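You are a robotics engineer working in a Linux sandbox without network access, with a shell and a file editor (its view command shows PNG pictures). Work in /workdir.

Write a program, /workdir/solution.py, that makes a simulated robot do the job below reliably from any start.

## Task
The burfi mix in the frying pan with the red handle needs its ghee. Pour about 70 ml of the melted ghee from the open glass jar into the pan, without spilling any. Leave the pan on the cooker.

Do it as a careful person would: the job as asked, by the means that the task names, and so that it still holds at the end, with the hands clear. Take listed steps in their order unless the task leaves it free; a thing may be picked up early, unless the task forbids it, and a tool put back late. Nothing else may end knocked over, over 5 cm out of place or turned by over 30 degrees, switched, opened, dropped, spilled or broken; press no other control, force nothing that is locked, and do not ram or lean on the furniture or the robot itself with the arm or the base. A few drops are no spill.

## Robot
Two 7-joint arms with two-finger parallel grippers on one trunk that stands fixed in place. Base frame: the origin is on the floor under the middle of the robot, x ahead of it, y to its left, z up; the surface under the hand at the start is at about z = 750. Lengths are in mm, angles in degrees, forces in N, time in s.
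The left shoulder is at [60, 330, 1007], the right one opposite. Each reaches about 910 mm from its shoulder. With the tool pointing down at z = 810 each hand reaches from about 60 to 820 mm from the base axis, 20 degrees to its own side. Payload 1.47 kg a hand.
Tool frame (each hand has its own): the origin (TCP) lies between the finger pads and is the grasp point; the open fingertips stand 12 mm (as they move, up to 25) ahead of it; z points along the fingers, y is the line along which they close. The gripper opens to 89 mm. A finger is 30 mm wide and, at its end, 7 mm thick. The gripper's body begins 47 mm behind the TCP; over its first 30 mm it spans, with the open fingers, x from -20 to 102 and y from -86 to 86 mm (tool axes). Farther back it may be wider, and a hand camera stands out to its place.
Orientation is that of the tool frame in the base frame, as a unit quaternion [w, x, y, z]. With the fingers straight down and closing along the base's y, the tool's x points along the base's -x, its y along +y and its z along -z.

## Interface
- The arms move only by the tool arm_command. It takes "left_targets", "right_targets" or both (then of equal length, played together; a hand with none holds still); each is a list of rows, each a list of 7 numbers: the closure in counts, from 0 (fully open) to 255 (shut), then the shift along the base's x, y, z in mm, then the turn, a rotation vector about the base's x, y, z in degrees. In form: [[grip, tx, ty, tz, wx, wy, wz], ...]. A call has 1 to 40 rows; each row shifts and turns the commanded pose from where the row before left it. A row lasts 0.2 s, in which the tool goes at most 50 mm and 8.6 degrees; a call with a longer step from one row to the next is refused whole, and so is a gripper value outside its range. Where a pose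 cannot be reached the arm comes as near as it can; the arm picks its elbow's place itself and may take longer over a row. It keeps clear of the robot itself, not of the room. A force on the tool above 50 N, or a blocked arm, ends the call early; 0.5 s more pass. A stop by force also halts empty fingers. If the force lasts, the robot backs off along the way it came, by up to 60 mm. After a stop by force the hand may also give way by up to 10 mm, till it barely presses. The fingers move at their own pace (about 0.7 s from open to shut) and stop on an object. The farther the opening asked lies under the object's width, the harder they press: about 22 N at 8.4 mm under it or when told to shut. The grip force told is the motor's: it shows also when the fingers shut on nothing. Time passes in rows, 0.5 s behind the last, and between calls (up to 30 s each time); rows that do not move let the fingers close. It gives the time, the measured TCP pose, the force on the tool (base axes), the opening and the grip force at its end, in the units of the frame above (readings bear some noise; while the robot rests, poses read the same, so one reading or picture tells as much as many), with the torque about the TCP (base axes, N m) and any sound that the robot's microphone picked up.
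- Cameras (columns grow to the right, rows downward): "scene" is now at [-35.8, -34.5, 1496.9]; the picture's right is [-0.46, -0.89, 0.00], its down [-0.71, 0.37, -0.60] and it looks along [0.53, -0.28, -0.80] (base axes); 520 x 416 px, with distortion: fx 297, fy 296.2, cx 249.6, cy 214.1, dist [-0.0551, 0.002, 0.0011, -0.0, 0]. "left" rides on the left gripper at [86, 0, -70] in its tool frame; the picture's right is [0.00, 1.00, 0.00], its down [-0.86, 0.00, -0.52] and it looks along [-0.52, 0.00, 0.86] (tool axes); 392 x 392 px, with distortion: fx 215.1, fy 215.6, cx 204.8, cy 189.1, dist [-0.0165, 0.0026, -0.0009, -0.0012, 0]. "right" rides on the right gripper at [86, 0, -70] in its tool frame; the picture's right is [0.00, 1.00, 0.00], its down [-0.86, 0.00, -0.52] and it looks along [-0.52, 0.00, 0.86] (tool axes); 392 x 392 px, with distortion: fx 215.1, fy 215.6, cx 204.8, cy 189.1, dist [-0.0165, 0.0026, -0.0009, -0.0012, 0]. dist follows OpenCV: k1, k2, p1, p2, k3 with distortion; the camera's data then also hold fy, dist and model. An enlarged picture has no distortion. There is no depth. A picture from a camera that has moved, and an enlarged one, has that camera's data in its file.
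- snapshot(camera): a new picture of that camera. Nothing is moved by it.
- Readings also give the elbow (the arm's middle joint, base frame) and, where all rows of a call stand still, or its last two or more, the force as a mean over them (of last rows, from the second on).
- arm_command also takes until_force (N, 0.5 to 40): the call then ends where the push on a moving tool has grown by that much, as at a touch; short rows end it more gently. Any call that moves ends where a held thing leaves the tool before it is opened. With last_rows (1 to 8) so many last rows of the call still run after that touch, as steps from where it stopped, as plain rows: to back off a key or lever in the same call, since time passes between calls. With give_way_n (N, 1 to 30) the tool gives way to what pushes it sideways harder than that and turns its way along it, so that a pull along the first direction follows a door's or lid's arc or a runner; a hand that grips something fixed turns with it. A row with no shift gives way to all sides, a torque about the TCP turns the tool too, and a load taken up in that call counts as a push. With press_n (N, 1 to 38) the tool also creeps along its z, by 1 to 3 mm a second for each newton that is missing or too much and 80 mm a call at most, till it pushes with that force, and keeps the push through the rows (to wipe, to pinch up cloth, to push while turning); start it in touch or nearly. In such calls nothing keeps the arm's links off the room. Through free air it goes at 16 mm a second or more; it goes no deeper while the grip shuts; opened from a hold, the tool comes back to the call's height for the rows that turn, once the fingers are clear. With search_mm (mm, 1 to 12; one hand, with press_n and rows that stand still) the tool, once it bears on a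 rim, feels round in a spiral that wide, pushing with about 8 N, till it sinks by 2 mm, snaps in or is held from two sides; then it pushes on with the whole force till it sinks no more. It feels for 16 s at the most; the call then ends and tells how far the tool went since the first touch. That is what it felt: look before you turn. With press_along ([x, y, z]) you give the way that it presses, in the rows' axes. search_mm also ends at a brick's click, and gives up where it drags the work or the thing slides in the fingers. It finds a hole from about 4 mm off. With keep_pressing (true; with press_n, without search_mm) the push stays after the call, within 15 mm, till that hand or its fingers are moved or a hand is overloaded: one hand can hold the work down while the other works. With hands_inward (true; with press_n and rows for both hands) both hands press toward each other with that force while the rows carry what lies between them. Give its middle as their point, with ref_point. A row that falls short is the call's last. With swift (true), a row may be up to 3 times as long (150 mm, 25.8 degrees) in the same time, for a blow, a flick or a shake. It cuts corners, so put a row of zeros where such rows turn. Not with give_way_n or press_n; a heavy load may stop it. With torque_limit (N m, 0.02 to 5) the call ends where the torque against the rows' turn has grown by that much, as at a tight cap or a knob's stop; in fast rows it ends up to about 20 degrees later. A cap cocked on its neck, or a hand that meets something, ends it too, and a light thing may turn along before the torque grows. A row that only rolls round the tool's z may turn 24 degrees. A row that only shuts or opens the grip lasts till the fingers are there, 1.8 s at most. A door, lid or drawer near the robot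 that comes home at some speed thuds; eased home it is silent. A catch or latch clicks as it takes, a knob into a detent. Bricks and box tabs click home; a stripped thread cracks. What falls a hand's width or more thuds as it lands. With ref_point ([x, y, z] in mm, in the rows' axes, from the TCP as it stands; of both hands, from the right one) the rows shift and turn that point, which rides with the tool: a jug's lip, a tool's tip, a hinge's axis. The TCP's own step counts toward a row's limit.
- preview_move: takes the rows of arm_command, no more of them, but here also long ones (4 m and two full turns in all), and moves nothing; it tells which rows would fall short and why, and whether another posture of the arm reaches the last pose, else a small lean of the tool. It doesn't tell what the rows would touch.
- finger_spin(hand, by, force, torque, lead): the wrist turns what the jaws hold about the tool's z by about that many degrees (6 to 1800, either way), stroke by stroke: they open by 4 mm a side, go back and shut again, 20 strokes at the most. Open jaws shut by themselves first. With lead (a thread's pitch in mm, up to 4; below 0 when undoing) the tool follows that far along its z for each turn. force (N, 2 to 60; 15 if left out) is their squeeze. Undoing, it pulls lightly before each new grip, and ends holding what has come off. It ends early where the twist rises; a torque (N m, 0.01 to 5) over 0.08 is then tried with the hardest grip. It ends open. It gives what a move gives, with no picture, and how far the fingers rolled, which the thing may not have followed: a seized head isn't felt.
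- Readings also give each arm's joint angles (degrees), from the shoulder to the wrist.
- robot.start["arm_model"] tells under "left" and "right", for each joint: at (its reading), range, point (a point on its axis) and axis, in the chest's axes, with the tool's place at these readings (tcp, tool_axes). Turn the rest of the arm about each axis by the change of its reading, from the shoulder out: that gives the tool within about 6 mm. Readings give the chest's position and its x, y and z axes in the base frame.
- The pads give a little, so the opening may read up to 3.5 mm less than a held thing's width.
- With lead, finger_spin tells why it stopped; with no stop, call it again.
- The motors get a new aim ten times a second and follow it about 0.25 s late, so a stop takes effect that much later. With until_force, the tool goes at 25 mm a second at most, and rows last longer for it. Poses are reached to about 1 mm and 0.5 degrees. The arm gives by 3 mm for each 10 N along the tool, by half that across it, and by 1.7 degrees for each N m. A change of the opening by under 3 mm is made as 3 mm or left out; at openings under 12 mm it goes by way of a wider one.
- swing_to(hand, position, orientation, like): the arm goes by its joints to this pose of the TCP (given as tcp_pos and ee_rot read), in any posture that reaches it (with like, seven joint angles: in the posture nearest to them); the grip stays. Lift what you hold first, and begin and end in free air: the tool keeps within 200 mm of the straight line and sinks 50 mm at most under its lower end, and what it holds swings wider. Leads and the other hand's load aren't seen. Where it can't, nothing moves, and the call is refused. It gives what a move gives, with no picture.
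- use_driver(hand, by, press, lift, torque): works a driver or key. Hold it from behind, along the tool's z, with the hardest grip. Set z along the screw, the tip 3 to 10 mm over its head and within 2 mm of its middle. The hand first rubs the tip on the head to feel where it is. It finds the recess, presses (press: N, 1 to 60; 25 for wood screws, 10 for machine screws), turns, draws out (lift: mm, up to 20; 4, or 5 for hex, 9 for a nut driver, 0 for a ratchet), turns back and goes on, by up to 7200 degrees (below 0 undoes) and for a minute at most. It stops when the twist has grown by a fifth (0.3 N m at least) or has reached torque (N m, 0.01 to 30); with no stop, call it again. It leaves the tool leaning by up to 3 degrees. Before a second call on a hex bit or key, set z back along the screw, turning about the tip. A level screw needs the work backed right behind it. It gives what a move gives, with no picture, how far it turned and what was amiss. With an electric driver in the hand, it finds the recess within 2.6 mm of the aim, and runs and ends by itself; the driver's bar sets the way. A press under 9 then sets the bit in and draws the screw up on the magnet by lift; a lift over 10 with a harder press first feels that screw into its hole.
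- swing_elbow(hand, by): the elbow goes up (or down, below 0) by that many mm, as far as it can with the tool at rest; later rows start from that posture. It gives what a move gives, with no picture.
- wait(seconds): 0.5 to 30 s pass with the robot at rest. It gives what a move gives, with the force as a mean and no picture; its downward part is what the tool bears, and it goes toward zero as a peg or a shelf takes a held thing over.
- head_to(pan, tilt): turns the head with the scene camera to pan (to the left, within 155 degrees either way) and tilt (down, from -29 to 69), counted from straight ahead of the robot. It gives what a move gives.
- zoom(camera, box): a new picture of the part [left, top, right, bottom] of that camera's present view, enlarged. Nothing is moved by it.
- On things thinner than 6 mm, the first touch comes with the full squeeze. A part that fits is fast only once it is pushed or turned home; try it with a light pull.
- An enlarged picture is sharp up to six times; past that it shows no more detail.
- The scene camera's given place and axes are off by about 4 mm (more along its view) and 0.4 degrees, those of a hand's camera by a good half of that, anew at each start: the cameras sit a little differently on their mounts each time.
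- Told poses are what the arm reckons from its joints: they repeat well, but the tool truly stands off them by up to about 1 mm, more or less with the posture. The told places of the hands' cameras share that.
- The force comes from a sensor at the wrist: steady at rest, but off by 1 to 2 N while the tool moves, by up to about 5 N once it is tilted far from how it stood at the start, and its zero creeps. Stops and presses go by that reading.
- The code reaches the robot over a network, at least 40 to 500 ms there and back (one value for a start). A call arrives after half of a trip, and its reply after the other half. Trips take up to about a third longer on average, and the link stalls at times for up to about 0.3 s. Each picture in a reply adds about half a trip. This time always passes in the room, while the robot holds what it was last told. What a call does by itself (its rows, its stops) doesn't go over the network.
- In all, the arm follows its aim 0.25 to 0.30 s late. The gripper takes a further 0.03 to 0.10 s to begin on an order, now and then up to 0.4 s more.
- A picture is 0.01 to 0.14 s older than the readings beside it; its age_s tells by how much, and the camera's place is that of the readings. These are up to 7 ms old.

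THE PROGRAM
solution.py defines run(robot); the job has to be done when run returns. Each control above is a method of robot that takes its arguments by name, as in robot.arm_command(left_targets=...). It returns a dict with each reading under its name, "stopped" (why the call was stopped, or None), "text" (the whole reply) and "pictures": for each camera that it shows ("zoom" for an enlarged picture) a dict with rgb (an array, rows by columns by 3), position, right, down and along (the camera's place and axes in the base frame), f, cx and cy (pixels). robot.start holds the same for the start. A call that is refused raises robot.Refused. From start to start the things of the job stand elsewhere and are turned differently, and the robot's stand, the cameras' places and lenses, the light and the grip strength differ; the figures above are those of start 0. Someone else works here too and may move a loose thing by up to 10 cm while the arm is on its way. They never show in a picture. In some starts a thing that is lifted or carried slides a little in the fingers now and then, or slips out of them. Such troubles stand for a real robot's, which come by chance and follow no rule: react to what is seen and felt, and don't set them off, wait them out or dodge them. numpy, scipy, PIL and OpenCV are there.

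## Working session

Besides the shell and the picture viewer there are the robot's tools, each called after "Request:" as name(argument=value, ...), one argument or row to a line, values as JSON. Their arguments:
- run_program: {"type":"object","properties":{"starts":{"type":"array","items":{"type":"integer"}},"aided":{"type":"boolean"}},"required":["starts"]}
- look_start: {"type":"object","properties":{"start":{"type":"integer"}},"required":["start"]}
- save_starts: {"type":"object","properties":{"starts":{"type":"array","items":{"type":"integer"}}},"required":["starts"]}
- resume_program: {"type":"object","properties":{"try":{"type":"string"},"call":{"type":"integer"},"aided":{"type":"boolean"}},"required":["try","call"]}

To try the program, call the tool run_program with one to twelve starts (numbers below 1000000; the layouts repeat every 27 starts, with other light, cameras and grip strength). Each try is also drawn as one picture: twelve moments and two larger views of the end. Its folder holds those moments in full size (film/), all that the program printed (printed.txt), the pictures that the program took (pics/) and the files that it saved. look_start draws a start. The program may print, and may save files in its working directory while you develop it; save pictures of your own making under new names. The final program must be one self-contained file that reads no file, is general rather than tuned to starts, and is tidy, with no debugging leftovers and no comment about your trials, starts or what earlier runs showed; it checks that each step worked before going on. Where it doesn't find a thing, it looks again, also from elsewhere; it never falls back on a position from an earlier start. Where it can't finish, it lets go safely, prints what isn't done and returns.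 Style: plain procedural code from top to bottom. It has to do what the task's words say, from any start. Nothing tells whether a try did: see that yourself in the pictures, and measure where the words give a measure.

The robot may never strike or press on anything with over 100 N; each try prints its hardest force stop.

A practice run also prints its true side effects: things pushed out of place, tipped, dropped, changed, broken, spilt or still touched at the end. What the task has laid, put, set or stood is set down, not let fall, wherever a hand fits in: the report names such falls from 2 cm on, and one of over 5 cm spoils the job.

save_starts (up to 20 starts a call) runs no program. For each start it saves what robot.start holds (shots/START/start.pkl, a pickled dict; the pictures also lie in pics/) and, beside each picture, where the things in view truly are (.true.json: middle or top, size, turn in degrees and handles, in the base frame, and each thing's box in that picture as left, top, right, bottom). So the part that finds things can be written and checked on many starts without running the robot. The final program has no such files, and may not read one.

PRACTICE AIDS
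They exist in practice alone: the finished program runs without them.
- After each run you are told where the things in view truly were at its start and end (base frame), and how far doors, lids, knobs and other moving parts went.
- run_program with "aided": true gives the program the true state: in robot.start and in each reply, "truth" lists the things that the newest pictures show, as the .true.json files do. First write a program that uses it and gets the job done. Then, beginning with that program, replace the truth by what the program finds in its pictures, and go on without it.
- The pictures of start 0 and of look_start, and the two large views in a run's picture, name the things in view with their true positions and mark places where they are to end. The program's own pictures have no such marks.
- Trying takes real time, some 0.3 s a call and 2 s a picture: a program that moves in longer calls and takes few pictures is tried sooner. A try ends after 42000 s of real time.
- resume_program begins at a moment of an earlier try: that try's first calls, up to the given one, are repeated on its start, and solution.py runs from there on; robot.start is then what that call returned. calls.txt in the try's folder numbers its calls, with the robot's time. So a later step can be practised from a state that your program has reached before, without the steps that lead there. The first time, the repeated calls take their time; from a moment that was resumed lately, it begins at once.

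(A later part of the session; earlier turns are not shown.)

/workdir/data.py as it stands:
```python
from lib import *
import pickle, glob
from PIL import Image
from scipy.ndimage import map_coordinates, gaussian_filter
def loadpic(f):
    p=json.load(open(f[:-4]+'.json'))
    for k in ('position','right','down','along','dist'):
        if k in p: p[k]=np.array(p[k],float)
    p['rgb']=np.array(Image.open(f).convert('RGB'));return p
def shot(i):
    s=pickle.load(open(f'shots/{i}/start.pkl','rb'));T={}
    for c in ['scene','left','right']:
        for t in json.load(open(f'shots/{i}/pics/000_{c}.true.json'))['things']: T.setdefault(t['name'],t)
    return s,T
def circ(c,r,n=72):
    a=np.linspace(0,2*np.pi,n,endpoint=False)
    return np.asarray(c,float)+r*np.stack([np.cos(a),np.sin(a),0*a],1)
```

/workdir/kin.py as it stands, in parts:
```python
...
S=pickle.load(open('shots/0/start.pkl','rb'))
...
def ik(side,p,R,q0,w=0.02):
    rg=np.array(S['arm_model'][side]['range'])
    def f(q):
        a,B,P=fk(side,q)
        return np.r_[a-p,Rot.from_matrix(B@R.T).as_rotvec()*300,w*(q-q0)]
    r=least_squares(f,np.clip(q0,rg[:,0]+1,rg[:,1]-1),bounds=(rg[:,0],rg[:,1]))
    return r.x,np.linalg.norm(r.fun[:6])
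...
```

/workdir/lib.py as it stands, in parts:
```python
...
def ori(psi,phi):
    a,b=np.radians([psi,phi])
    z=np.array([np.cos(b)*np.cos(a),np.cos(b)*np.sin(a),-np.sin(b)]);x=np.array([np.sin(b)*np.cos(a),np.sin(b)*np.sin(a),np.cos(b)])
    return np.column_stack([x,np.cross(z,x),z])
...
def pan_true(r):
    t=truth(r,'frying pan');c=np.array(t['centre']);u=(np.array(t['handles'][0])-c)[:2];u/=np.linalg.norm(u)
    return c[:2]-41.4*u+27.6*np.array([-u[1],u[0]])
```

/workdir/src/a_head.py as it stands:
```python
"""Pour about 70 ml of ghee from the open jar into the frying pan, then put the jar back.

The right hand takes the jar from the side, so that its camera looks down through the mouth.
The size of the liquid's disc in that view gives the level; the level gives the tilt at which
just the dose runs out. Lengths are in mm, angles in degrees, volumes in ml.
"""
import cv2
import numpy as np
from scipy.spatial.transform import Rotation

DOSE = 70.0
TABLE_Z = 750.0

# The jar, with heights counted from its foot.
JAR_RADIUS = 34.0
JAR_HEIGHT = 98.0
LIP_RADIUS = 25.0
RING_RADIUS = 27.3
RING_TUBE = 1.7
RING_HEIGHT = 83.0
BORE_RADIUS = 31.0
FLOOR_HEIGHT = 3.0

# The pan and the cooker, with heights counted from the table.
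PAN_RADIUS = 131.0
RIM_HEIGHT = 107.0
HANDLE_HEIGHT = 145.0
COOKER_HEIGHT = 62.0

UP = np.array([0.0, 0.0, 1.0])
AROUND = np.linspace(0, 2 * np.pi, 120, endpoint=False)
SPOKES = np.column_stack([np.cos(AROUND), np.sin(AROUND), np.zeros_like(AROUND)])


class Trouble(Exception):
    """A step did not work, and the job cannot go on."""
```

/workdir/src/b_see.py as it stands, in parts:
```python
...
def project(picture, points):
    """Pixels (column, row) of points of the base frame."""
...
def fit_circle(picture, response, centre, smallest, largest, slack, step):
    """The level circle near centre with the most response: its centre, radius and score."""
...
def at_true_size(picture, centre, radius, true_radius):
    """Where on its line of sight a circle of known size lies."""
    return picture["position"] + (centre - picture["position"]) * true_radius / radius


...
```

```bash
cd /workdir && ls runs runs/008_start2 runs/008_start2/pics | head -250 && cat kin.py mont.py plot.py && nproc
```

```text
runs:
003_start1
004_start1
004_start2
004_start3
005_start9
006_start1
007_start2
008_start2

runs/008_start2:
calls.txt
film
film.png
pics
printed.txt
solution.py

runs/008_start2/pics:
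000_left.json
000_left.png
000_right.json
000_right.png
000_scene.json
000_scene.png
009_zoom.json
009_zoom.png
020_zoom.json
020_zoom.png
021_left.json
021_left.png
022_zoom.json
022_zoom.png
031_zoom.json
031_zoom.png
032_left.json
032_left.png
033_zoom.json
033_zoom.png
037_zoom.json
037_zoom.png
038_left.json
038_left.png
039_zoom.json
039_zoom.png
043_zoom.json
043_zoom.png
044_left.json
044_left.png
045_zoom.json
045_zoom.png
050_zoom.json
050_zoom.png
051_left.json
051_left.png
052_zoom.json
052_zoom.png
058_zoom.json
058_zoom.png
059_left.json
059_left.png
060_zoom.json
060_zoom.png
063_zoom.json
063_zoom.png
064_left.json
064_left.png
065_zoom.json
065_zoom.png
068_zoom.json
068_zoom.png
069_left.json
069_left.png
070_zoom.json
070_zoom.png
082_zoom.json
082_zoom.png
084_right.json
084_right.png
085_zoom.json
085_zoom.png
import numpy as np, pickle
from scipy.spatial.transform import Rotation as Rot
from scipy.optimize import least_squares
S=pickle.load(open('shots/0/start.pkl','rb'))
def fk(side,q):
    m=S['arm_model'][side]
    R=np.eye(3);t=np.zeros(3);P=[]
    for i in range(7):
        p=np.array(m['point'][i]);a=np.array(m['axis'][i]);a=a/np.linalg.norm(a)
        P.append(R@p+t+[0,0,1007])
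        Ri=Rot.from_rotvec(a*np.radians(q[i]-m['at'][i])).as_matrix()
        t=R@(p-Ri@p)+t;R=R@Ri
    return R@np.array(m['tcp'])+t+[0,0,1007],R@np.array(m['tool_axes']).T,np.array(P)
def ori(psi,phi):
    a,b=np.radians([psi,phi])
    z=np.array([np.cos(b)*np.cos(a),np.cos(b)*np.sin(a),-np.sin(b)]);x=np.array([np.sin(b)*np.cos(a),np.sin(b)*np.sin(a),np.cos(b)])
    return np.column_stack([x,np.cross(z,x),z])
def ik(side,p,R,q0,w=0.02):
    rg=np.array(S['arm_model'][side]['range'])
    def f(q):
        a,B,P=fk(side,q)
        return np.r_[a-p,Rot.from_matrix(B@R.T).as_rotvec()*300,w*(q-q0)]
    r=least_squares(f,np.clip(q0,rg[:,0]+1,rg[:,1]-1),bounds=(rg[:,0],rg[:,1]))
    return r.x,np.linalg.norm(r.fun[:6])
if __name__=='__main__':
    np.set_printoptions(precision=0,suppress=True,linewidth=200)
    for side in ('left','right'):
        print(side,fk(side,np.zeros(7)))
    q0=np.array([50,-20,0,100,0,100,50.])
    for jar in [(238,-51),(290,-57),(253,164),(330,60),(436,84),(413,207)]:
        for psi in (-30,0,30,60):
            for phi in (30,45):
                q,e=ik('right',np.array([*jar,805]),ori(psi,phi),q0)
                P=fk('right',q)[2]
                print(jar,psi,phi,q,round(e),'elbow',P[3],'wrist',P[5])
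import sys
from PIL import Image, ImageDraw
out,cols,size=sys.argv[1],int(sys.argv[2]),int(sys.argv[3]);fs=sys.argv[4:]
rows=(len(fs)+cols-1)//cols
im=Image.new('RGB',(size*cols,size*rows))
for i,f in enumerate(fs):
    a=Image.open(f).convert('RGB');k=size/max(a.size);a=a.resize((int(a.width*k),int(a.height*k)),Image.LANCZOS)
    ImageDraw.Draw(a).text((3,3),f.replace('runs/','').replace('/pics',''),fill=(255,0,255))
    im.paste(a,(size*(i%cols),size*(i//cols)))
im.save(out)
import numpy as np, cv2
COL=[(200,0,0),(0,140,0),(0,0,220),(180,0,180),(0,150,200),(120,120,0),(0,0,0),(100,100,100)]
def plot(series,w=700,h=400,pts=False):
    im=np.full((h,w,3),255,np.uint8)
    X=np.concatenate([np.asarray(s[0],float) for s in series]);Y=np.concatenate([np.asarray(s[1],float) for s in series])
    x0,x1,y0,y1=X.min(),X.max(),Y.min(),Y.max()
    f=lambda x,y:(int(60+(x-x0)/(x1-x0+1e-9)*(w-70)),int(h-25-(y-y0)/(y1-y0+1e-9)*(h-35)))
    for k in range(6):
        y=y0+(y1-y0)*k/5;x=x0+(x1-x0)*k/5
        cv2.line(im,f(x0,y),f(x1,y),(220,220,220));cv2.putText(im,'%.3g'%y,(2,f(x0,y)[1]+4),0,.4,(0,0,0))
        cv2.line(im,f(x,y0),f(x,y1),(220,220,220));cv2.putText(im,'%.4g'%x,(f(x,y0)[0]-20,h-8),0,.4,(0,0,0))
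    for k,s in enumerate(series):
        P=np.array([f(a,b) for a,b in zip(s[0],s[1])])
        if pts:
            for p in P: cv2.circle(im,tuple(int(v) for v in p),2,COL[k%8],-1)
        else: cv2.polylines(im,[P],False,COL[k%8],1,cv2.LINE_AA)
    return im
2
```

```bash
cd /workdir && python3 mont.py pics/m1.png 4 390 runs/008_start2/pics/{009,020,058,068,022,033,045,070}_zoom.png runs/006_start1/pics/{013,024,126,026}_zoom.png && cat runs/008_start2/printed.txt | cut -c1-260; cat shots/2/pics/000_scene.true.json | head -c 2500
```

```text
2.4 None [329.1, 520.3, 1149.4] [0.001, -0.001, 1.0, -0.003] F [-0.4, -0.5, 0.3] None T [0.05, -0.06, 0.0] open 88.8 0.0 q [62.3, -61.9, -42.3, 106.9, -42.6, 119.1, -165.0]
8.1 None [349.6, -99.5, 1050.3] [0.089, 0.907, -0.244, 0.33] F [2.4, -0.3, 1.7] None T [0.1, 0.41, -0.09] open 88.8 0.0 q [64.7, -25.2, -2.4, 134.9, -42.3, 77.0, 105.1]
10.4 None [256.1, 54.7, 839.1] [0.127, 0.841, -0.226, 0.474] F [3.4, -0.2, 2.1] None T [0.14, 0.5, -0.19] open 88.8 0.1 q [77.8, 25.5, 10.3, 117.9, -53.7, 82.4, 149.2]
12.2 None [307.6, 25.6, 803.7] [0.128, 0.84, -0.225, 0.477] F [3.3, -0.3, 2.4] None T [0.16, 0.52, -0.17] open 88.8 0.0 q [73.5, 27.3, 6.7, 122.6, -60.0, 75.0, 151.6]
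14.5 None [307.4, 25.8, 804.0] [0.127, 0.84, -0.225, 0.477] F [3.2, 0.0, 2.5] [3.42, -0.06, 2.58] T [0.15, 0.53, -0.19] open 88.8 0.0 q [73.5, 27.2, 6.8, 122.7, -60.0, 75.0, 151.6]
16.0 None [307.3, 25.8, 804.0] [0.127, 0.84, -0.225, 0.477] F [3.8, 0.4, 2.6] [3.39, -0.1, 2.73] T [0.11, 0.55, -0.24] open 66.8 27.4 q [73.5, 27.2, 6.8, 122.7, -60.0, 75.0, 151.6]
17.8 None [308.4, 24.2, 817.5] [0.128, 0.84, -0.225, 0.477] F [3.2, -0.3, 0.0] None T [0.16, 0.52, -0.17] open 66.8 27.9 q [73.3, 25.0, 6.9, 123.4, -59.5, 75.6, 150.2]
20.0 None [308.5, 24.4, 817.5] [0.127, 0.84, -0.225, 0.477] F [3.2, 0.0, -0.1] [3.27, -0.09, -0.03] T [0.15, 0.51, -0.19] open 66.8 28.0 q [73.3, 25.0, 6.9, 123.3, -59.5, 75.6, 150.2]
23.0 None [307.2, 25.9, 974.6] [0.13, 0.841, -0.223, 0.476] F [3.7, -0.1, 0.1] None T [0.16, 0.56, -0.21] open 66.8 27.4 q [72.7, 6.7, 9.3, 120.8, -53.6, 87.3, 132.4]
27.7 None [541.3, -140.2, 962.7] [0.127, 0.843, -0.225, 0.473] F [3.1, 0.1, 0.2] None T [0.15, 0.54, -0.2] open 66.8 27.7 q [48.7, 1.4, -10.1, 130.9, -77.3, 54.3, 122.1]
29.1 None [542.2, -140.4, 922.9] [0.127, 0.841, -0.224, 0.476] F [3.4, -0.3, 0.0] None T [0.16, 0.54, -0.18] open 66.8 28.0 q [48.2, 6.4, -10.0, 131.5, -81.3, 52.7, 128.9]
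32.4 None [637.0, 104.9, 920.1] [-0.554, -0.421, 0.605, -0.386] F [0.2, 0.0, -0.1] None T [-0.03, -0.01, -0.01] open 88.8 0.2 q [-13.0, 59.9, 19.5, 66.5, 59.2, 97.0, -124.4]
34.7 None [542.1, -140.4, 923.1] [0.128, 0.841, -0.225, 0.475] F [3.4, -0.2, -0.1] [3.41, -0.2, -0.07] T [0.15, 0.52, -0.18] open 66.8 28.1 q [48.3, 6.3, -10.0, 131.6, -81.2, 52.7, 128.9]
38.5 None [529.7, -134.3, 933.6] [0.085, 0.91, -0.244, 0.324] F [2.5, -0.3, -1.2] None T [0.07, 0.38, -0.09] open 66.8 28.1 q [44.4, 1.1, -11.1, 129.5, -54.3, 43.7, 102.2]
41.5 None [522.9, -130.0, 934.1] [0.042, 0.953, -0.254, 0.159] F [1.3, -0.3, -1.9] None T [0.04, 0.2, -0.02] open 66.8 28.1 q [41.1, 2.4, -12.3, 123.5, -21.8, 46.3, 72.8]
44.3 None [521.2, -128.9, 928.8] [-0.002, 0.965, -0.261, -0.009] F [0.1, -0.1, -2.4] None T [-0.01, -0.01, 0.0] open 66.8 28.1 q [35.4, 9.1, -12.8, 112.4, 3.3, 59.5, 51.3]
45.8 None [521.7, -129.4, 925.5] [-0.021, 0.963, -0.256, -0.076] F [-0.5, -0.1, -2.7] None T [0.0, -0.1, -0.01] open 66.8 28.0 q [36.4, 13.4, -17.2, 107.0, 11.8, 66.6, 43.8]
50.1 None [523.0, -129.1, 918.8] [-0.041, 0.952, -0.257, -0.159] F [-1.3, 0.4, -3.1] None T [-0.05, -0.16, -0.02] open 66.8 28.3 q [31.6, 19.8, -16.5, 99.3, 19.3, 76.3, 38.6]
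    51.4 [-1.02, 0.22, -3.0] 
    55.7 [-1.03, 0.22, -2.94]
    56.9 [-1.02, 0.25, -2.93] 
    61.3 [-1.02, 0.24, -2.91]
    62.6 [-1.04, 0.26, -2.89] 
    66.9 [-1.03, 0.24, -2.91]
68.7 None [520.7, -129.3, 924.4] [-0.021, 0.963, -0.257, -0.075] F [-0.7, 0.0, -3.0] None T [0.0, -0.09, 0.0] open 66.8 28.1 q [36.2, 13.2, -16.9, 107.4, 11.7, 66.2, 44.1]
71.2 None [521.7, -128.0, 934.2] [0.019, 0.963, -0.259, 0.075] F [0.3, 0.0, -2.5] None T [-0.01, 0.05, 0.01] open 66.8 27.7 q [42.6, 5.1, -16.6, 118.3, -7.4, 52.0, 60.5]
74.9 None [528.1, -132.6, 933.9] [0.075, 0.924, -0.246, 0.284] F [2.2, -0.1, -0.8] None T [0.05, 0.35, -0.08] open 66.8 27.7 q [46.9, 1.1, -14.8, 128.4, -46.0, 43.0, 94.4]
77.5 None [540.8, -140.7, 923.4] [0.129, 0.841, -0.227, 0.474] F [3.4, -0.1, 0.0] None T [0.14, 0.52, -0.21] open 66.8 28.3 q [50.8, 6.3, -12.5, 131.5, -80.4, 52.7, 128.6]
79.3 None [541.0, -140.8, 923.1] [0.128, 0.841, -0.227, 0.473] F [3.1, 0.0, 0.0] [3.23, -0.01, 0.03] T [0.13, 0.51, -0.2] open 66.8 27.6 q [50.8, 6.3, -12.5, 131.5, -80.3, 52.7, 128.5]
86.2 None [541.0, -140.8, 923.1] [0.128, 0.841, -0.227, 0.473] F [3.3, 0.1, -0.1] [3.21, -0.01, 0.01] T [0.12, 0.49, -0.22] open 66.8 27.7 q [50.8, 6.3, -12.5, 131.5, -80.3, 52.7, 128.5]
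103.1 None [541.0, -140.8, 923.1] [0.128, 0.841, -0.227, 0.473] F [3.2, 0.0, 0.0] [3.21, -0.06, -0.01] T [0.12, 0.5, -0.2] open 66.8 28.3 q [50.8, 6.3, -12.5, 131.5, -80.3, 52.7, 128.5]
107.5 None [330.6, 519.7, 1149.8] [-0.002, -0.002, 1.0, -0.002] F [-0.2, 0.2, 0.1] None T [-0.03, -0.03, 0.01] open 88.8 0.1 q [61.3, -60.5, -42.8, 106.7, -41.8, 118.2, -165.9]
108.9 None [541.5, -141.0, 963.6] [0.128, 0.84, -0.223, 0.477] F [3.2, -0.2, -0.1] None T [0.14, 0.49, -0.17] open 66.8 28.1 q [50.6, 1.3, -11.9, 131.1, -77.9, 54.6, 122.4]
113.6 None [307.7, 25.9, 974.0] [0.128, 0.84, -0.226, 0.476] F [3.1, -0.3, -0.2] None T [0.14, 0.46, -0.14] open 66.8 27.6 q [70.5, 6.8, 11.6, 120.7, -53.9, 87.5, 133.0]
116.6 None [307.3, 24.7, 813.3] [0.127, 0.841, -0.225, 0.475] F [3.4, 0.0, -0.1] None T [0.13, 0.51, -0.2] open 66.8 27.9 q [73.6, 25.5, 6.6, 123.3, -59.4, 75.1, 150.4]
118.8 None [307.4, 24.6, 812.9] [0.128, 0.841, -0.225, 0.475] F [3.2, -0.2, -0.3] [3.28, -0.16, -0.29] T [0.13, 0.47, -0.16] open 66.8 28.0 q [73.5, 25.5, 6.6, 123.3, -59.4, 75.0, 150.4]
121.0 stopped in row 7 (right hand): the force on the tool changed by as much as was asked; the commanded pose now lies on the row's line, as far along as the tool got [308.1, 25.2, 804.0] [0.127, 0.841, -0.225, 0.475] F [3.1, 0.0, 1.9] None T [0.13, 0.45, -0.
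clock: 121.0
left_tcp_pos: [330.5, 519.7, 1150.1]
left_ee_rot: [-0.002, -0.003, 1.0, -0.001]
left_contact_force: [-0.2, 0.0, -0.3]
left_wrist_torque: [-0.01, -0.03, 0.0]
left_opening: 88.8
left_grasp_force: 0.0
left_joint angles: [61.2, -60.4, -42.7, 106.7, -41.8, 118.2, -165.9]
left_elbow: [-22.1, 553.9, 1185.1]
right_tcp_pos: [308.1, 25.2, 804.0]
right_ee_rot: [0.127, 0.841, -0.225, 0.475]
right_contact_force: [3.1, 0.0, 1.9]
right_wrist_torque: [0.13, 0.45, -0.14]
right_opening: 66.8
right_grasp_force: 27.4
right_joint angles: [73.6, 26.9, 6.5, 122.9, -59.9, 74.5, 151.3]
right_elbow: [105.0, -156.2, 1245.0]
right joints allow a turn about the tool's z of: [20.0, -330.0]
chest position: [-0.0, -0.1, 1007.1]
chest axes: [[1.0, 0.0, 0.0], [0.0, 1.0, 0.0], [0.0, 0.0, 1.0]]
head pan, tilt: [-27.0, 56.6]
stopped in row 7 (right hand): the force on the tool changed by as much as was asked; the commanded pose now lies on the row's line, as far along as the tool got
122.4 None [308.1, 25.2, 804.0] [0.127, 0.841, -0.225, 0.475] F [3.1, -0.5, 2.4] [3.28, -0.21, 2.2] T [0.17, 0.5, -0.14] open 88.3 0.0 q [73.6, 26.9, 6.5, 122.9, -59.9, 74.5, 151.3]
124.6 None [308.1, 25.2, 804.0] [0.127, 0.841, -0.225, 0.475] F [3.3, -0.3, 2.2] [3.27, -0.3, 2.22] T [0.15, 0.5, -0.16] open 88.3 0.1 q [73.6, 26.9, 6.5, 122.9, -59.9, 74.5, 151.3]
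126.8 None [255.7, 54.6, 839.5] [0.127, 0.841, -0.225, 0.475] F [3.3, -0.1, 2.0] None T [0.12, 0.47, -0.19] open 88.3 0.0 q [78.0, 25.5, 10.3, 117.9, -53.7, 82.5, 149.2]
{"time_s": 0.0, "things": [{"name": "ghee jar", "centre": [310.0, 24.0, 799.0], "size": [68.0, 68.0, 98.0], "yaw": -52.0, "tilt": 0, "foot_top_z": [750.0, 848.0], "box": [167, 249, 195, 279]}, {"name": "frying pan", "centre": [593.0, -197.0, 854.0], "size": [361.0, 267.0, 83.0], "yaw": -62.0, "tilt": 0, "foot_top_z": [812.0, 895.0], "handles": [[741.0, -263.0, 882.0]], "box": [164, 131, 239, 205]}, {"name": "plus key", "centre": [365.0, -98.0, 811.0], "handles": [[365.0, -98.0, 812.0]], "moves": "slides", "axis": [0.0, 0.0, -1.0], "now": -0.0, "shut_open": [0.0, 0.0]}, {"name": "heat key", "centre": [365.0, -302.0, 811.0], "handles": [[365.0, -302.0, 812.0]], "moves": "slides", "axis": [0.0, 0.0, -1.0], "now": -0.0, "shut_open": [0.0, 0.0]}, {"name": "minus key", "centre": [365.0, -75.0, 811.0], "handles": [[365.0, -75.0, 812.0]], "moves": "slides", "axis": [0.0, 0.0, -1.0], "now": -0.0, "shut_open": [0.0, 0.0]}, {"name": "ghee jar lid", "centre": [320.0, 160.0, 757.0], "size": [58.0, 57.0, 15.0], "yaw": 90.0, "tilt": 0, "foot_top_z": [750.0, 765.0], "box": [130, 275, 151, 295]}, {"name": "power key", "centre": [365.0, -325.0, 811.0], "handles": [[365.0, -325.0, 812.0]], "moves": "slides", "axis": [0.0, 0.0, -1.0], "now": -0.0, "shut_open": [0.0, 0.0]}, {"name": "wooden paddle", "centre": [432.0, 263.0, 755.0], "size": [185.0, 62.0, 10.0], "yaw": 90.0, "tilt": 0, "foot_top_z": [750.0, 760.0], "box": [71, 248, 131, 285]}, {"name": "mixer jar lid", "centre": [328.0, 275.0, 769.0], "size": [112.0, 112.0, 38.0], "yaw": 90.0, "tilt": 0, "foot_top_z": [750.0, 788.0], "box": [83, 280, 122, 320]}, {"name": "speed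 knob", "centre": [334.0, 377.0, 800.0], "handles": [[332.0, 374.0, 800.0]], "moves": "turns", "axis": [0.5, 0.87, 0.0], "pivot": [340.0, 388.0, 800.0], "now": 0.0, "shut_open": [0.0, 120.0], "box": [52, 303, 64, 315]}, {"name": "induction cooker", "centre": [532.0, -200.0, 781.0], "size": [300.0, 376.0, 62.0], "yaw": 90.0, "tilt": 0, "foot_top_z": [750.0, 812.0], "box": [164, 141, 281, 244]}, {"name": "burfi portion", "centre": [517.0, 299.0, 771.0], "corners": [[500.0, 301.0, 770.0], [521.0, 279.0, 770.0], [534.0, 297.0, 768.0], [517.0, 322.0, 766.0]], "top_z": 782.0, "box": [76, 243, 90, 255]}, {"name": "white plate", "centre": [599.0, 105.0, 760.0], "size": [210.0, 210.0, 21.0], "yaw": 90.0, "tilt": 0, "foot_top_z": [750.0, 771.0], "box": [106, 186, 165, 234]}, {"name": "mixer grinder", "centre": [384.0, 463.0, 816.0], "size": [166.0, 171.0, 132.0], "y
```

View /workdir/pics/m1.png

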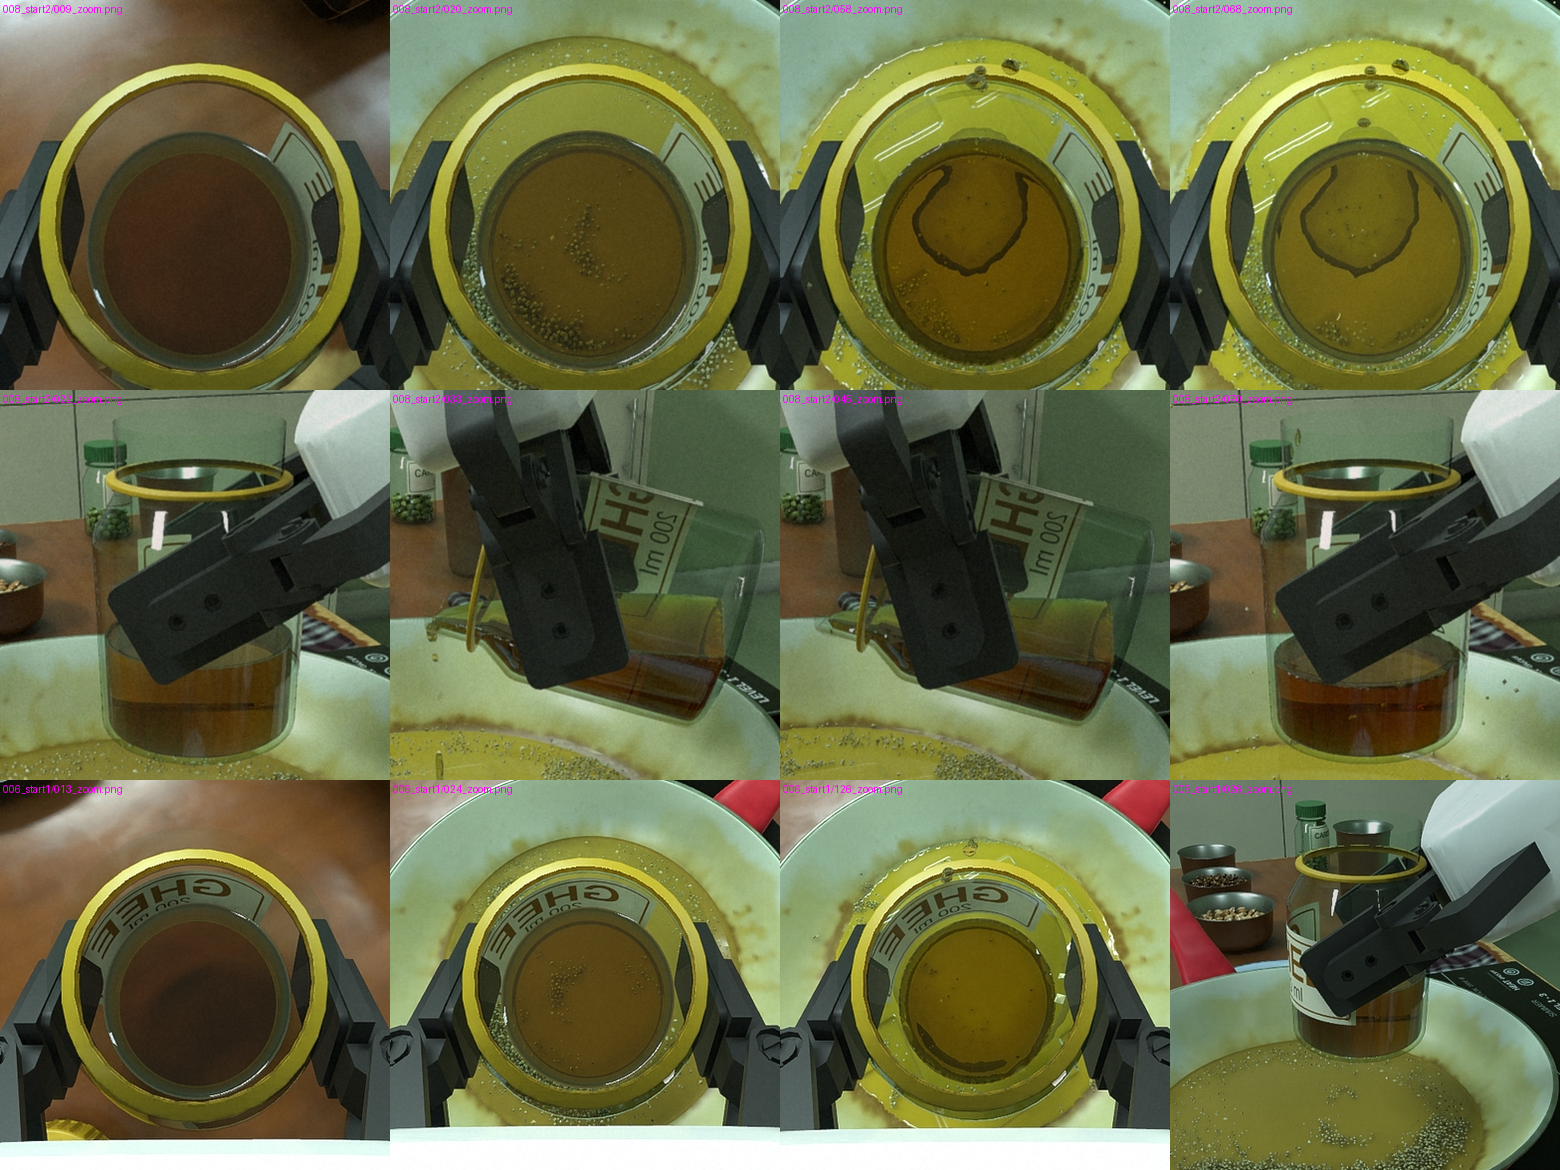

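```bash
cd /workdir && cat > thand.py <<'EOF'
from data import *
exec(open('src/a_head.py').read()+open('src/b_see.py').read())
import time
fs=[f'runs/008_start2/pics/{n}_zoom.png' for n in ('009','020','058','063','068','082')]+[f'runs/006_start1/pics/{n}_zoom.png' for n in ('013','024','126')]
out=[]
for f in fs:
    p=loadpic(f)
    # nominal ring: from camera
    fw=np.array([np.cos(np.radians(-30)),np.sin(np.radians(-30)),0]);R=ori(-30,31)
    tcp=p['position']-R@np.array([86,0,-70.]);near=tcp+3*R[:,2]+[0,0,31]
    t0=time.time()
    c,r,s=fit_circle(p,ring_response,near,22,33,8,0.1)
    ring=at_true_size(p,c,r,RING_RADIUS)
    d,dr,ds=fit_circle(p,disc_response,ring,12,24,3,0.05)
    depth=(p['position']-ring)[2]
    lvl=RING_HEIGHT-(depth*BORE_RADIUS/dr-depth)
    print(f,c-near,round(r,2),round(s,2),'ring',ring-near,'depth',round(depth,2),'disc',d-ring,round(dr,3),round(ds,2),'level',round(lvl,2),'cam',p['position']-ring,round(time.time()-t0,2))
    im=p['rgb'].copy()
    for cc,rr in ((ring,RING_RADIUS),(d,dr)):
        for u,v in project(p,circ(cc,rr,36)): cv2.circle(im,(int(round(u)),int(round(v))),1,(255,0,255),-1)
    Image.fromarray(im).save(f'pics/h{len(out)}.png');out.append(f'pics/h{len(out)}.png')
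print(p['rgb'].shape,p['f'])
import os;os.system('python3 mont.py pics/m1.png 3 500 '+' '.join(out))
EOF
python3 thand.py
```

```text
runs/008_start2/pics/009_zoom.png [-2.25  0.1   0.  ] 28.34 0.78 ring [-2.75  0.43  2.94] depth 77.37 disc [ 1.75 -0.05  0.  ] 24.298 0.32 level 61.66 cam [-13.08   8.71  77.37] 0.1
runs/008_start2/pics/020_zoom.png [-2.75  0.2   0.  ] 28.34 0.75 ring [-3.23  0.53  2.94] depth 77.37 disc [-3.17  3.02  0.  ] 17.712 0.26 level 24.95 cam [-12.6    8.61  77.37] 0.03
runs/008_start2/pics/058_zoom.png [-3.45  0.8   0.  ] 28.31 0.71 ring [-3.89  1.1   2.85] depth 77.46 disc [3.02 2.85 0.  ] 13.131 0.28 level -22.41 cam [-11.94   8.04  77.46] 0.03
runs/008_start2/pics/063_zoom.png [-3.55  0.8   0.  ] 28.28 0.7 ring [-3.98  1.09  2.8 ] depth 77.52 disc [1.75 2.3  0.  ] 11.788 0.3 level -43.33 cam [-11.85   8.05  77.52] 0.05
runs/008_start2/pics/068_zoom.png [-3.6   0.35  0.  ] 28.02 0.71 ring [-3.91  0.58  2.06] depth 78.25 disc [1.67 2.57 0.  ] 11.967 0.32 level -41.46 cam [-11.92   8.56  78.25] 0.06
runs/008_start2/pics/082_zoom.png [-3.05  0.45  0.  ] 28.31 0.76 ring [-3.51  0.76  2.87] depth 77.45 disc [1.73 0.67 0.  ] 24.236 0.31 level 61.39 cam [-12.32   8.38  77.45] 0.03
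runs/006_start1/pics/013_zoom.png [-2.65  3.45  0.  ] 27.62 0.85 ring [-2.8   3.52  0.93] depth 79.39 disc [-1.18  2.32  0.  ] 23.283 0.47 level 56.69 cam [-13.03   5.62  79.39] 0.04
runs/006_start1/pics/024_zoom.png [-2.1  4.1  0. ] 27.43 0.81 ring [-2.17  4.12  0.39] depth 79.93 disc [-1.    2.47  0.  ] 23.465 0.4 level 57.34 cam [-13.66   5.02  79.93] 0.04
runs/006_start1/pics/126_zoom.png [-3.    3.85  0.  ] 27.67 0.75 ring [-3.17  3.92  1.07] depth 79.25 disc [-1.45 -1.6   0.  ] 23.34 0.32 level 56.99 cam [-12.66   5.22  79.25] 0.03
(392, 392, 3) 331.8
```

View /workdir/pics/m1.png

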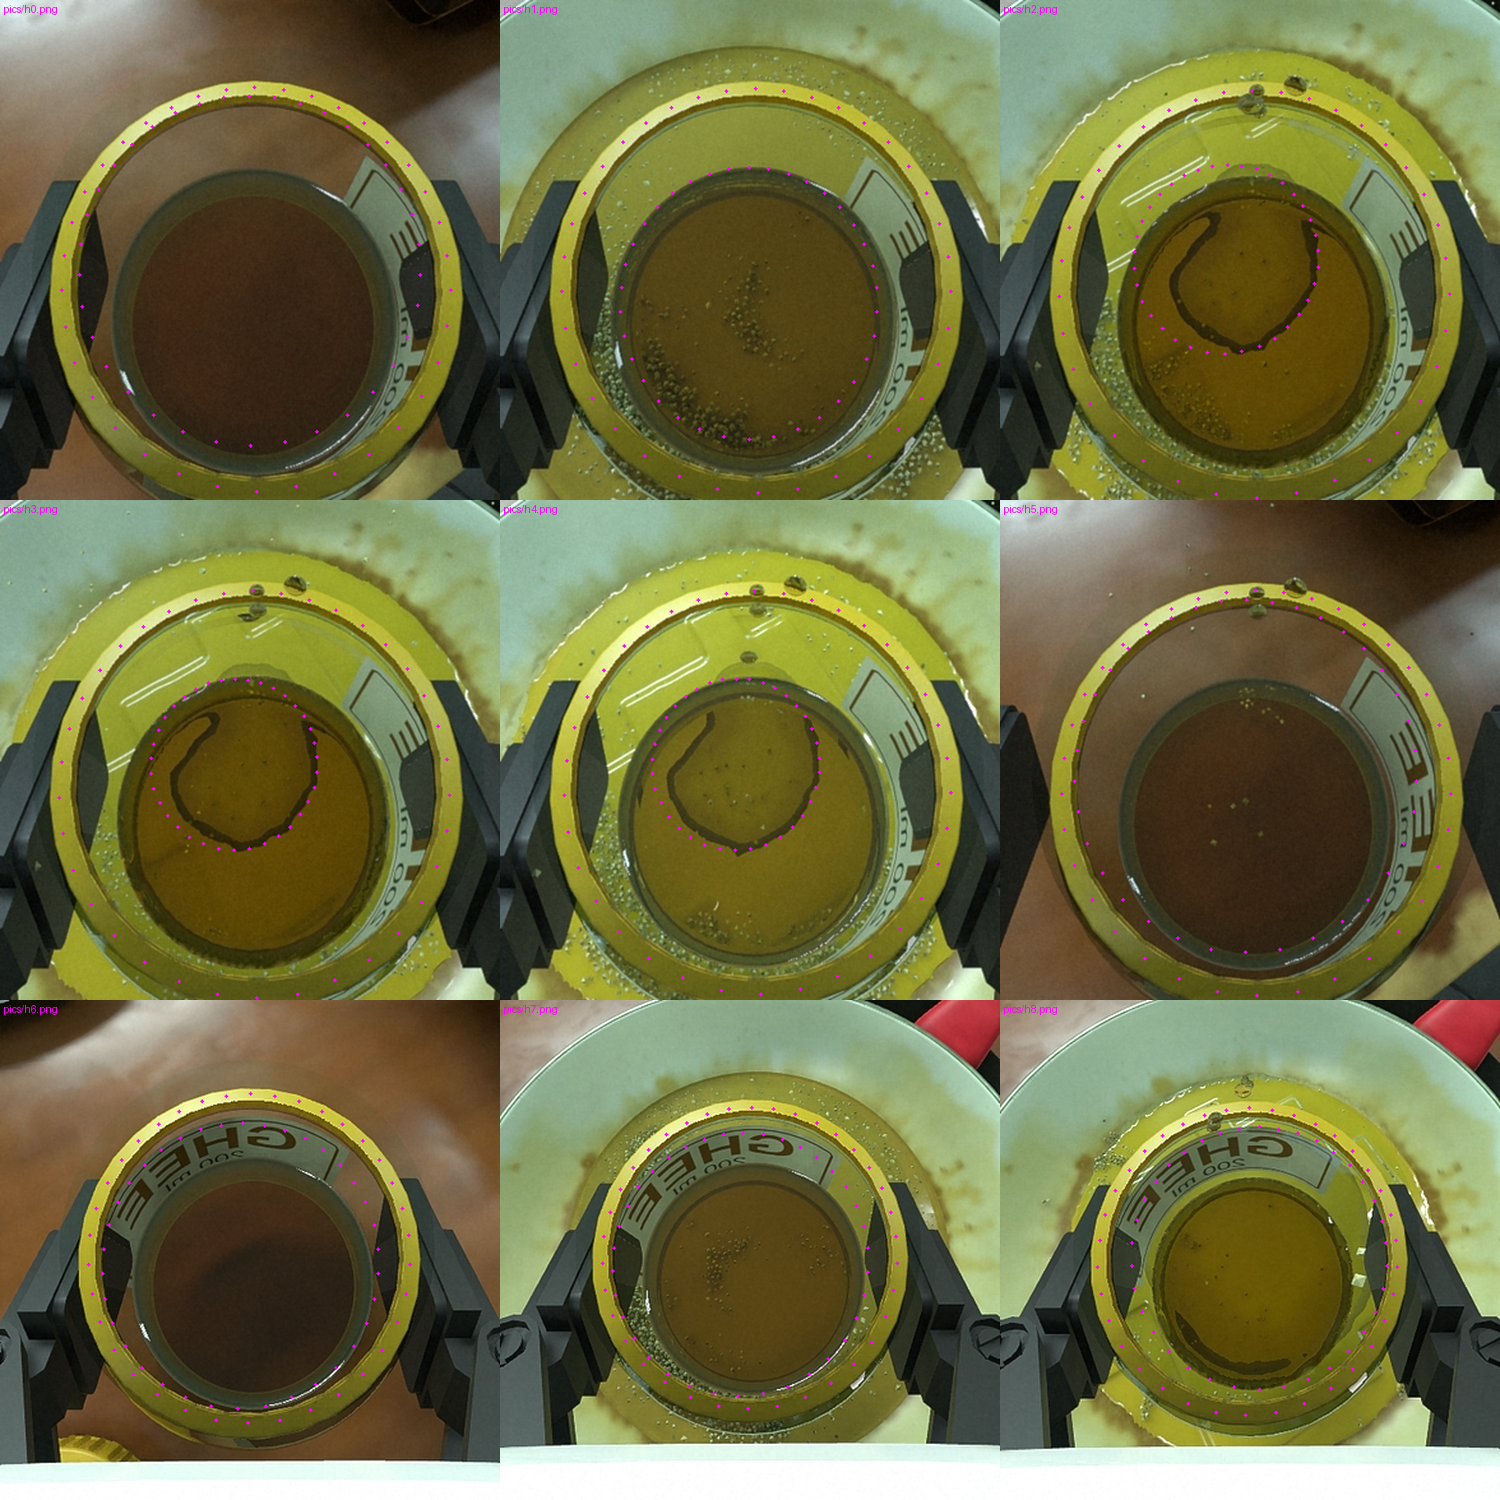

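```bash
cd /workdir && cat > tik.py <<'EOF'
from kin import *
np.set_printoptions(precision=0,suppress=True,linewidth=200)
print(np.array(S['arm_model']['right']['range']).T)
G=np.array([0,0,802.]);R0=ori(0,31);G=G-3*R0[:,2];lipT=R0.T@(np.array([26,0,848])-G)
for pan in [(383,-72),(383,-257),(540,-160),(688,-72),(688,-257),(640,-300)]:
  for psi in (-50,-30,-10,10,30,50):
    q=np.array([48.2, 6.4, -10.0, 131.5, -81.3, 52.7, 128.9]);es=[];qs=[]
    for t in (0,15,30,45,60,70,80,90,100,110):
        Rt=ori(psi,31+t);a=np.radians(t);lip=np.r_[pan,max(890,870+98*np.cos(a)+9*np.sin(a))]
        q,e=ik('right',lip-Rt@lipT,Rt,q);es.append(e);qs.append(q)
    print(pan,psi,'err',np.array(es),'maxstep',round(abs(np.diff(qs,axis=0)).max()),qs[0],qs[-1])
EOF
python3 tik.py; python3 - <<'EOF'
import sys;sys.path.insert(0,'/workdir')
import os;os.chdir('/workdir')
from data import *
for i in range(27):
    s,T=shot(i);P=pan_true({'truth':list(T.values())});H=np.array(T['frying pan']['handles'][0])[:2]-P
    print(i,'jar',T['ghee jar']['centre'][:2],'pan',P.round(),'h',round(np.degrees(np.arctan2(H[1],H[0]))),'ck',T['induction cooker']['centre'][:2],'L',np.round(s['left_tcp_pos']),'R',np.round(s['right_tcp_pos']))
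EOF
```

```text
[[-175. -116. -175.   -3. -175.  -95. -175.]
 [ 175.  118.  175.  181.  175.  178.  175.]]
(383, -72) -50 err [0. 0. 0. 0. 0. 0. 0. 0. 0. 0.] maxstep 16 [ 65.  13.   4. 121. -49.  87. 141.] [ 46.   5. -28. 127.  50.  80.  45.]
(383, -72) -30 err [0. 0. 0. 0. 0. 0. 0. 0. 0. 0.] maxstep 17 [ 64.  -0.   6. 138. -61.  74. 137.] [ 49.  15. -30. 114.  42.  94.  34.]
(383, -72) -10 err [0. 0. 0. 0. 0. 0. 0. 0. 0. 0.] maxstep 19 [ 62. -14.   5. 154. -77.  58. 132.] [ 56.  24. -37. 103.  35. 106.  21.]
(383, -72) 10 err [0. 0. 0. 0. 0. 0. 0. 0. 0. 0.] maxstep 30 [  57.  -27.   -3.  164. -101.   38.  129.] [ 65.  33. -44.  93.  29. 115.   4.]
(383, -72) 30 err [0. 0. 0. 0. 0. 0. 0. 0. 0. 0.] maxstep 56 [  59.  -32.  -24.  165. -139.   21.  134.] [ 74.  39. -50.  89.  20. 117. -13.]
(383, -72) 50 err [ 0.  0.  0.  0.  0.  0.  0.  0. 23. 65.] maxstep 27 [  82.  -44.  -65.  159. -162.    8.  118.] [  58.   47.  -27.   82. -175.  -95.  159.]
(383, -257) -50 err [0. 0. 0. 0. 0. 0. 0. 0. 0. 0.] maxstep 13 [ 54. -17.  -1. 155. -59.  76. 138.] [ 89. -43. -87. 131.   2.  80.  64.]
(383, -257) -30 err [0. 0. 0. 0. 0. 0. 0. 0. 0. 0.] maxstep 17 [ 53. -37.  -2. 171. -73.  64. 128.] [103. -46. -92. 121.  -7.  93.  57.]
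(383, -257) -10 err [15.  0.  0.  0.  0.  0.  0.  0.  0.  0.] maxstep 35 [ 21. -53.   5. 181. -90.  26. 113.] [ 57.  20. -57. 113.  20. 108.   0.]
(383, -257) 10 err [ 0.  0.  0.  0.  0.  0.  0.  0.  0. 22.] maxstep 53 [  14.  -58.  -27.  180. -141.    3.  116.] [-160.  -38.  168.   96. -175.  -95.  175.]
(383, -257) 30 err [ 0.  0.  0.  0.  0.  0.  0.  0.  0. 13.] maxstep 54 [  34.  -55.  -65.  169. -160.   -7.   97.] [-136.  -44.  141.   95. -175.  -95.  150.]
(383, -257) 50 err [0. 0. 0. 0. 0. 0. 0. 0. 0. 0.] maxstep 99 [  54.  -50.  -86.  153. -158.  -24.   76.] [-116.  -57.  114.   96. -170.  -92.  122.]
(540, -160) -50 err [0. 0. 0. 0. 0. 0. 0. 0. 0. 0.] maxstep 18 [ 52.  14.  -7. 120. -63.  71. 131.] [10. 29. -8. 92. 42. 96. 43.]
(540, -160) -30 err [0. 0. 0. 0. 0. 0. 0. 0. 0. 0.] maxstep 23 [ 49.   2.  -9. 136. -81.  55. 130.] [ 16.  39. -13.  75.  35. 111.  32.]
(540, -160) -10 err [0. 0. 0. 0. 0. 0. 0. 0. 0. 0.] maxstep 33 [  45.   -7.  -14.  146. -106.   37.  132.] [ 24.  49. -23.  59.  30. 125.  16.]
(540, -160) 10 err [0. 0. 0. 0. 0. 0. 0. 0. 0. 0.] maxstep 57 [  47.  -10.  -28.  146. -146.   20.  149.] [ 32.  59. -37.  45.  28. 134.  -5.]
(540, -160) 30 err [0. 0. 0. 0. 0. 0. 0. 0. 0. 7.] maxstep 59 [  93.  -40.  -85.  143. -155.   14.  112.] [175. -75. -94.  47. -59. 146.  22.]
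(540, -160) 50 err [ 0.  0.  0.  0.  0.  0.  0. 28. 63. 98.] maxstep 36 [ 13.  17. -24. 141. -75. -56.  29.] [  46.   60.  -43.   63. -175.  -95.  137.]
(688, -72) -50 err [ 0.  0.  0.  0.  0.  0.  0.  0. 12. 24.] maxstep 20 [ 45.  44.  -5.  75. -58.  75. 115.] [  0.  75.  51.  23.   0. 104.  75.]
(688, -72) -30 err [ 0.  0.  0.  0.  0.  0.  0. 22. 44. 66.] maxstep 30 [ 44.  30.  -8.  99. -73.  52. 117.] [  3.  73.  45.  23.   0. 113.  61.]
(688, -72) -10 err [  0.   0.   0.   0.   0.   0.   9.  40.  71. 101.] maxstep 32 [ 40.  22. -12. 110. -94.  30. 122.] [  7.  70.  33.  23.   0. 121.  42.]
(688, -72) 10 err [  0.   0.   0.   0.   0.   0.  15.  50.  87. 124.] maxstep 64 [  25.   21.   -3.  110. -132.   13.  140.] [ 16.  68.  14.  23.   0. 126.  18.]
(688, -72) 30 err [  0.   0.   0.  14.  60.  92. 124. 159. 198. 238.] maxstep 89 [ -27.   34.   49.  105. -158.    6.  130.] [  29.   63.  -16.   43. -175.  -95.  166.]
(688, -72) 50 err [  0.   0.   0.  24.  64.  92. 121. 151. 184. 218.] maxstep 44 [  8.  37.  -8. 101. -81. -43.  52.] [  39.   68.  -36.   38. -175.  -95.  141.]
(688, -257) -50 err [ 0.  0.  0.  0.  0.  0.  0.  0.  3. 23.] maxstep 30 [ 37.  26. -14. 106. -69.  55. 121.] [-14.  74.  46.  23.   1. 116.  64.]
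(688, -257) -30 err [ 0.  0.  0.  0.  0.  0.  0.  1. 30. 59.] maxstep 38 [ 34.  17. -19. 119. -91.  35. 125.] [-10.  71.  36.  23.   0. 124.  46.]
(688, -257) -10 err [ 0.  0.  0.  0.  0.  0.  0. 13. 49. 84.] maxstep 58 [  24.   13.  -17.  121. -128.   17.  142.] [ -2.  68.  19.  23.   0. 130.  23.]
(688, -257) 10 err [  0.   0.   0.   0.  25.  56.  88. 125. 166. 207.] maxstep 56 [ -31.   17.   37.  117. -175.    9.  164.] [  12.   60.  -11.   50. -175.  -95.  172.]
(688, -257) 30 err [  0.   0.   0.   0.  28.  56.  85. 118. 154. 191.] maxstep 39 [  8.  29. -25. 119. -66. -49.  43.] [  23.   65.  -34.   46. -175.  -95.  146.]
(688, -257) 50 err [  0.   0.   0.   4.  35.  57.  79. 104. 130. 157.] maxstep 47 [-14.  41.  -6.  92. -98. -57.  56.] [  28.   71.  -47.   38. -175.  -95.  125.]
(640, -300) -50 err [0. 0. 0. 0. 0. 0. 0. 0. 0. 0.] maxstep 22 [ 38.  16. -17. 120. -75.  53. 125.] [-11.  58.   4.  43.  32. 117.  47.]
(640, -300) -30 err [ 0.  0.  0.  0.  0.  0.  0.  0.  0. 24.] maxstep 36 [  35.    7.  -22.  131. -100.   35.  130.] [-12.  70.  32.  23.   1. 130.  42.]
(640, -300) -10 err [ 0.  0.  0.  0.  0.  0.  0.  0. 10. 45.] maxstep 61 [  26.    5.  -23.  131. -140.   17.  150.] [ -4.  68.  15.  23.   0. 135.  18.]
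(640, -300) 10 err [ 0.  0.  0.  0.  0.  0.  0.  0. 12. 48.] maxstep 69 [ -80.   29.   78.  129. -160.   13.  129.] [  7.  67.  -9.  23.   0. 136. -10.]
(640, -300) 30 err [  0.   0.   0.   0.  48.  81. 115. 152. 191. 232.] maxstep 77 [ 108.  -34. -124.  135.  -63.  -23.    8.] [ 175.  -55. -175.   56. -175.  -95.  158.]
(640, -300) 50 err [  0.   0.   0.   0.   0.  17.  38.  62.  88. 113.] maxstep 30 [-17.  36. -10. 103. -98. -62.  48.] [  28.   70.  -50.   44. -175.  -95.  122.]
0 jar [290.0, -57.0] pan [ 557. -218.] h 27 ck [532.0, -200.0] L [ 386.   63. 1152.] R [ 357. -295. 1118.]
1 jar [357.0, 80.0] pan [ 591. -160.] h -77 ck [532.0, -200.0] L [ 371.  127. 1125.] R [ 342. -191. 1174.]
2 jar [310.0, 24.0] pan [ 566. -155.] h -32 ck [532.0, -200.0] L [ 370.  129. 1100.] R [ 338. -198. 1131.]
3 jar [326.0, 23.0] pan [ 515. -197.] h 33 ck [532.0, -200.0] L [ 390.   39. 1071.] R [ 403. -228. 1107.]
4 jar [333.0, 65.0] pan [ 528. -178.] h 1 ck [532.0, -200.0] L [ 380.   92. 1106.] R [ 318. -229. 1142.]
5 jar [340.0, 105.0] pan [ 528. -170.] h -131 ck [532.0, -150.0] L [ 362.  150. 1108.] R [ 335. -203. 1178.]
6 jar [368.0, 133.0] pan [ 525. -154.] h 43 ck [582.0, -100.0] L [ 371.  127. 1118.] R [ 369. -133. 1152.]
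7 jar [257.0, 103.0] pan [ 562. -170.] h 172 ck [482.0, -150.0] L [ 366.  139. 1148.] R [ 353. -171. 1168.]
8 jar [361.0, 71.0] pan [ 485. -141.] h 28 ck [532.0, -150.0] L [ 380.   93. 1142.] R [ 331. -209. 1152.]
9 jar [433.0, 68.0] pan [ 613. -257.] h 148 ck [532.0, -200.0] L [ 380.   94. 1194.] R [ 312. -237. 1166.]
10 jar [308.0, 76.0] pan [585. -72.] h -69 ck [532.0, -150.0] L [ 355.  165. 1147.] R [ 354. -167. 1127.]
11 jar [253.0, 164.0] pan [383. -72.] h 22 ck [482.0, -100.0] L [ 344.  189. 1169.] R [ 374. -117. 1119.]
12 jar [436.0, 84.0] pan [ 556. -200.] h 74 ck [582.0, -150.0] L [ 369.  131. 1143.] R [ 378. -267. 1104.]
13 jar [389.0, 37.0] pan [ 589. -176.] h -106 ck [582.0, -200.0] L [ 382.   87. 1131.] R [ 352. -173. 1138.]
14 jar [360.0, 164.0] pan [ 576. -175.] h 145 ck [482.0, -150.0] L [ 412.  211. 1104.] R [ 360. -155. 1125.]
15 jar [377.0, 65.0] pan [ 501. -132.] h -14 ck [532.0, -150.0] L [ 376.  114. 1186.] R [ 404. -225. 1103.]
16 jar [238.0, -51.0] pan [ 571. -103.] h -115 ck [482.0, -150.0] L [ 317.   42. 1183.] R [ 364. -287. 1126.]
17 jar [243.0, 121.0] pan [ 454. -169.] h 113 ck [482.0, -100.0] L [ 360.  154. 1195.] R [ 342. -192. 1161.]
18 jar [348.0, 137.0] pan [ 601. -146.] h -144 ck [582.0, -100.0] L [ 358.  159. 1145.] R [ 366. -141. 1114.]
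19 jar [367.0, 164.0] pan [ 532. -122.] h 55 ck [582.0, -100.0] L [ 401.  232. 1191.] R [ 356. -164. 1110.]
20 jar [318.0, 68.0] pan [ 546. -185.] h -145 ck [532.0, -150.0] L [ 385.   77. 1130.] R [ 318. -228. 1188.]
21 jar [263.0, 113.0] pan [ 519. -201.] h 99 ck [482.0, -150.0] L [ 371.  125. 1200.] R [ 414. -206. 1094.]
22 jar [326.0, 105.0] pan [ 521. -119.] h -156 ck [532.0, -150.0] L [ 376.  110. 1100.] R [ 403. -228. 1107.]
23 jar [413.0, 207.0] pan [ 557. -137.] h -139 ck [532.0, -100.0] L [ 331.  209. 1129.] R [ 375. -113. 1112.]
24 jar [312.0, 28.0] pan [ 627. -218.] h -132 ck [532.0, -200.0] L [ 386.   65. 1151.] R [ 377. -269. 1117.]Traceback (most recent call last):
  File "<stdin>", line 6, in <module>
KeyError: 'induction cooker'
```

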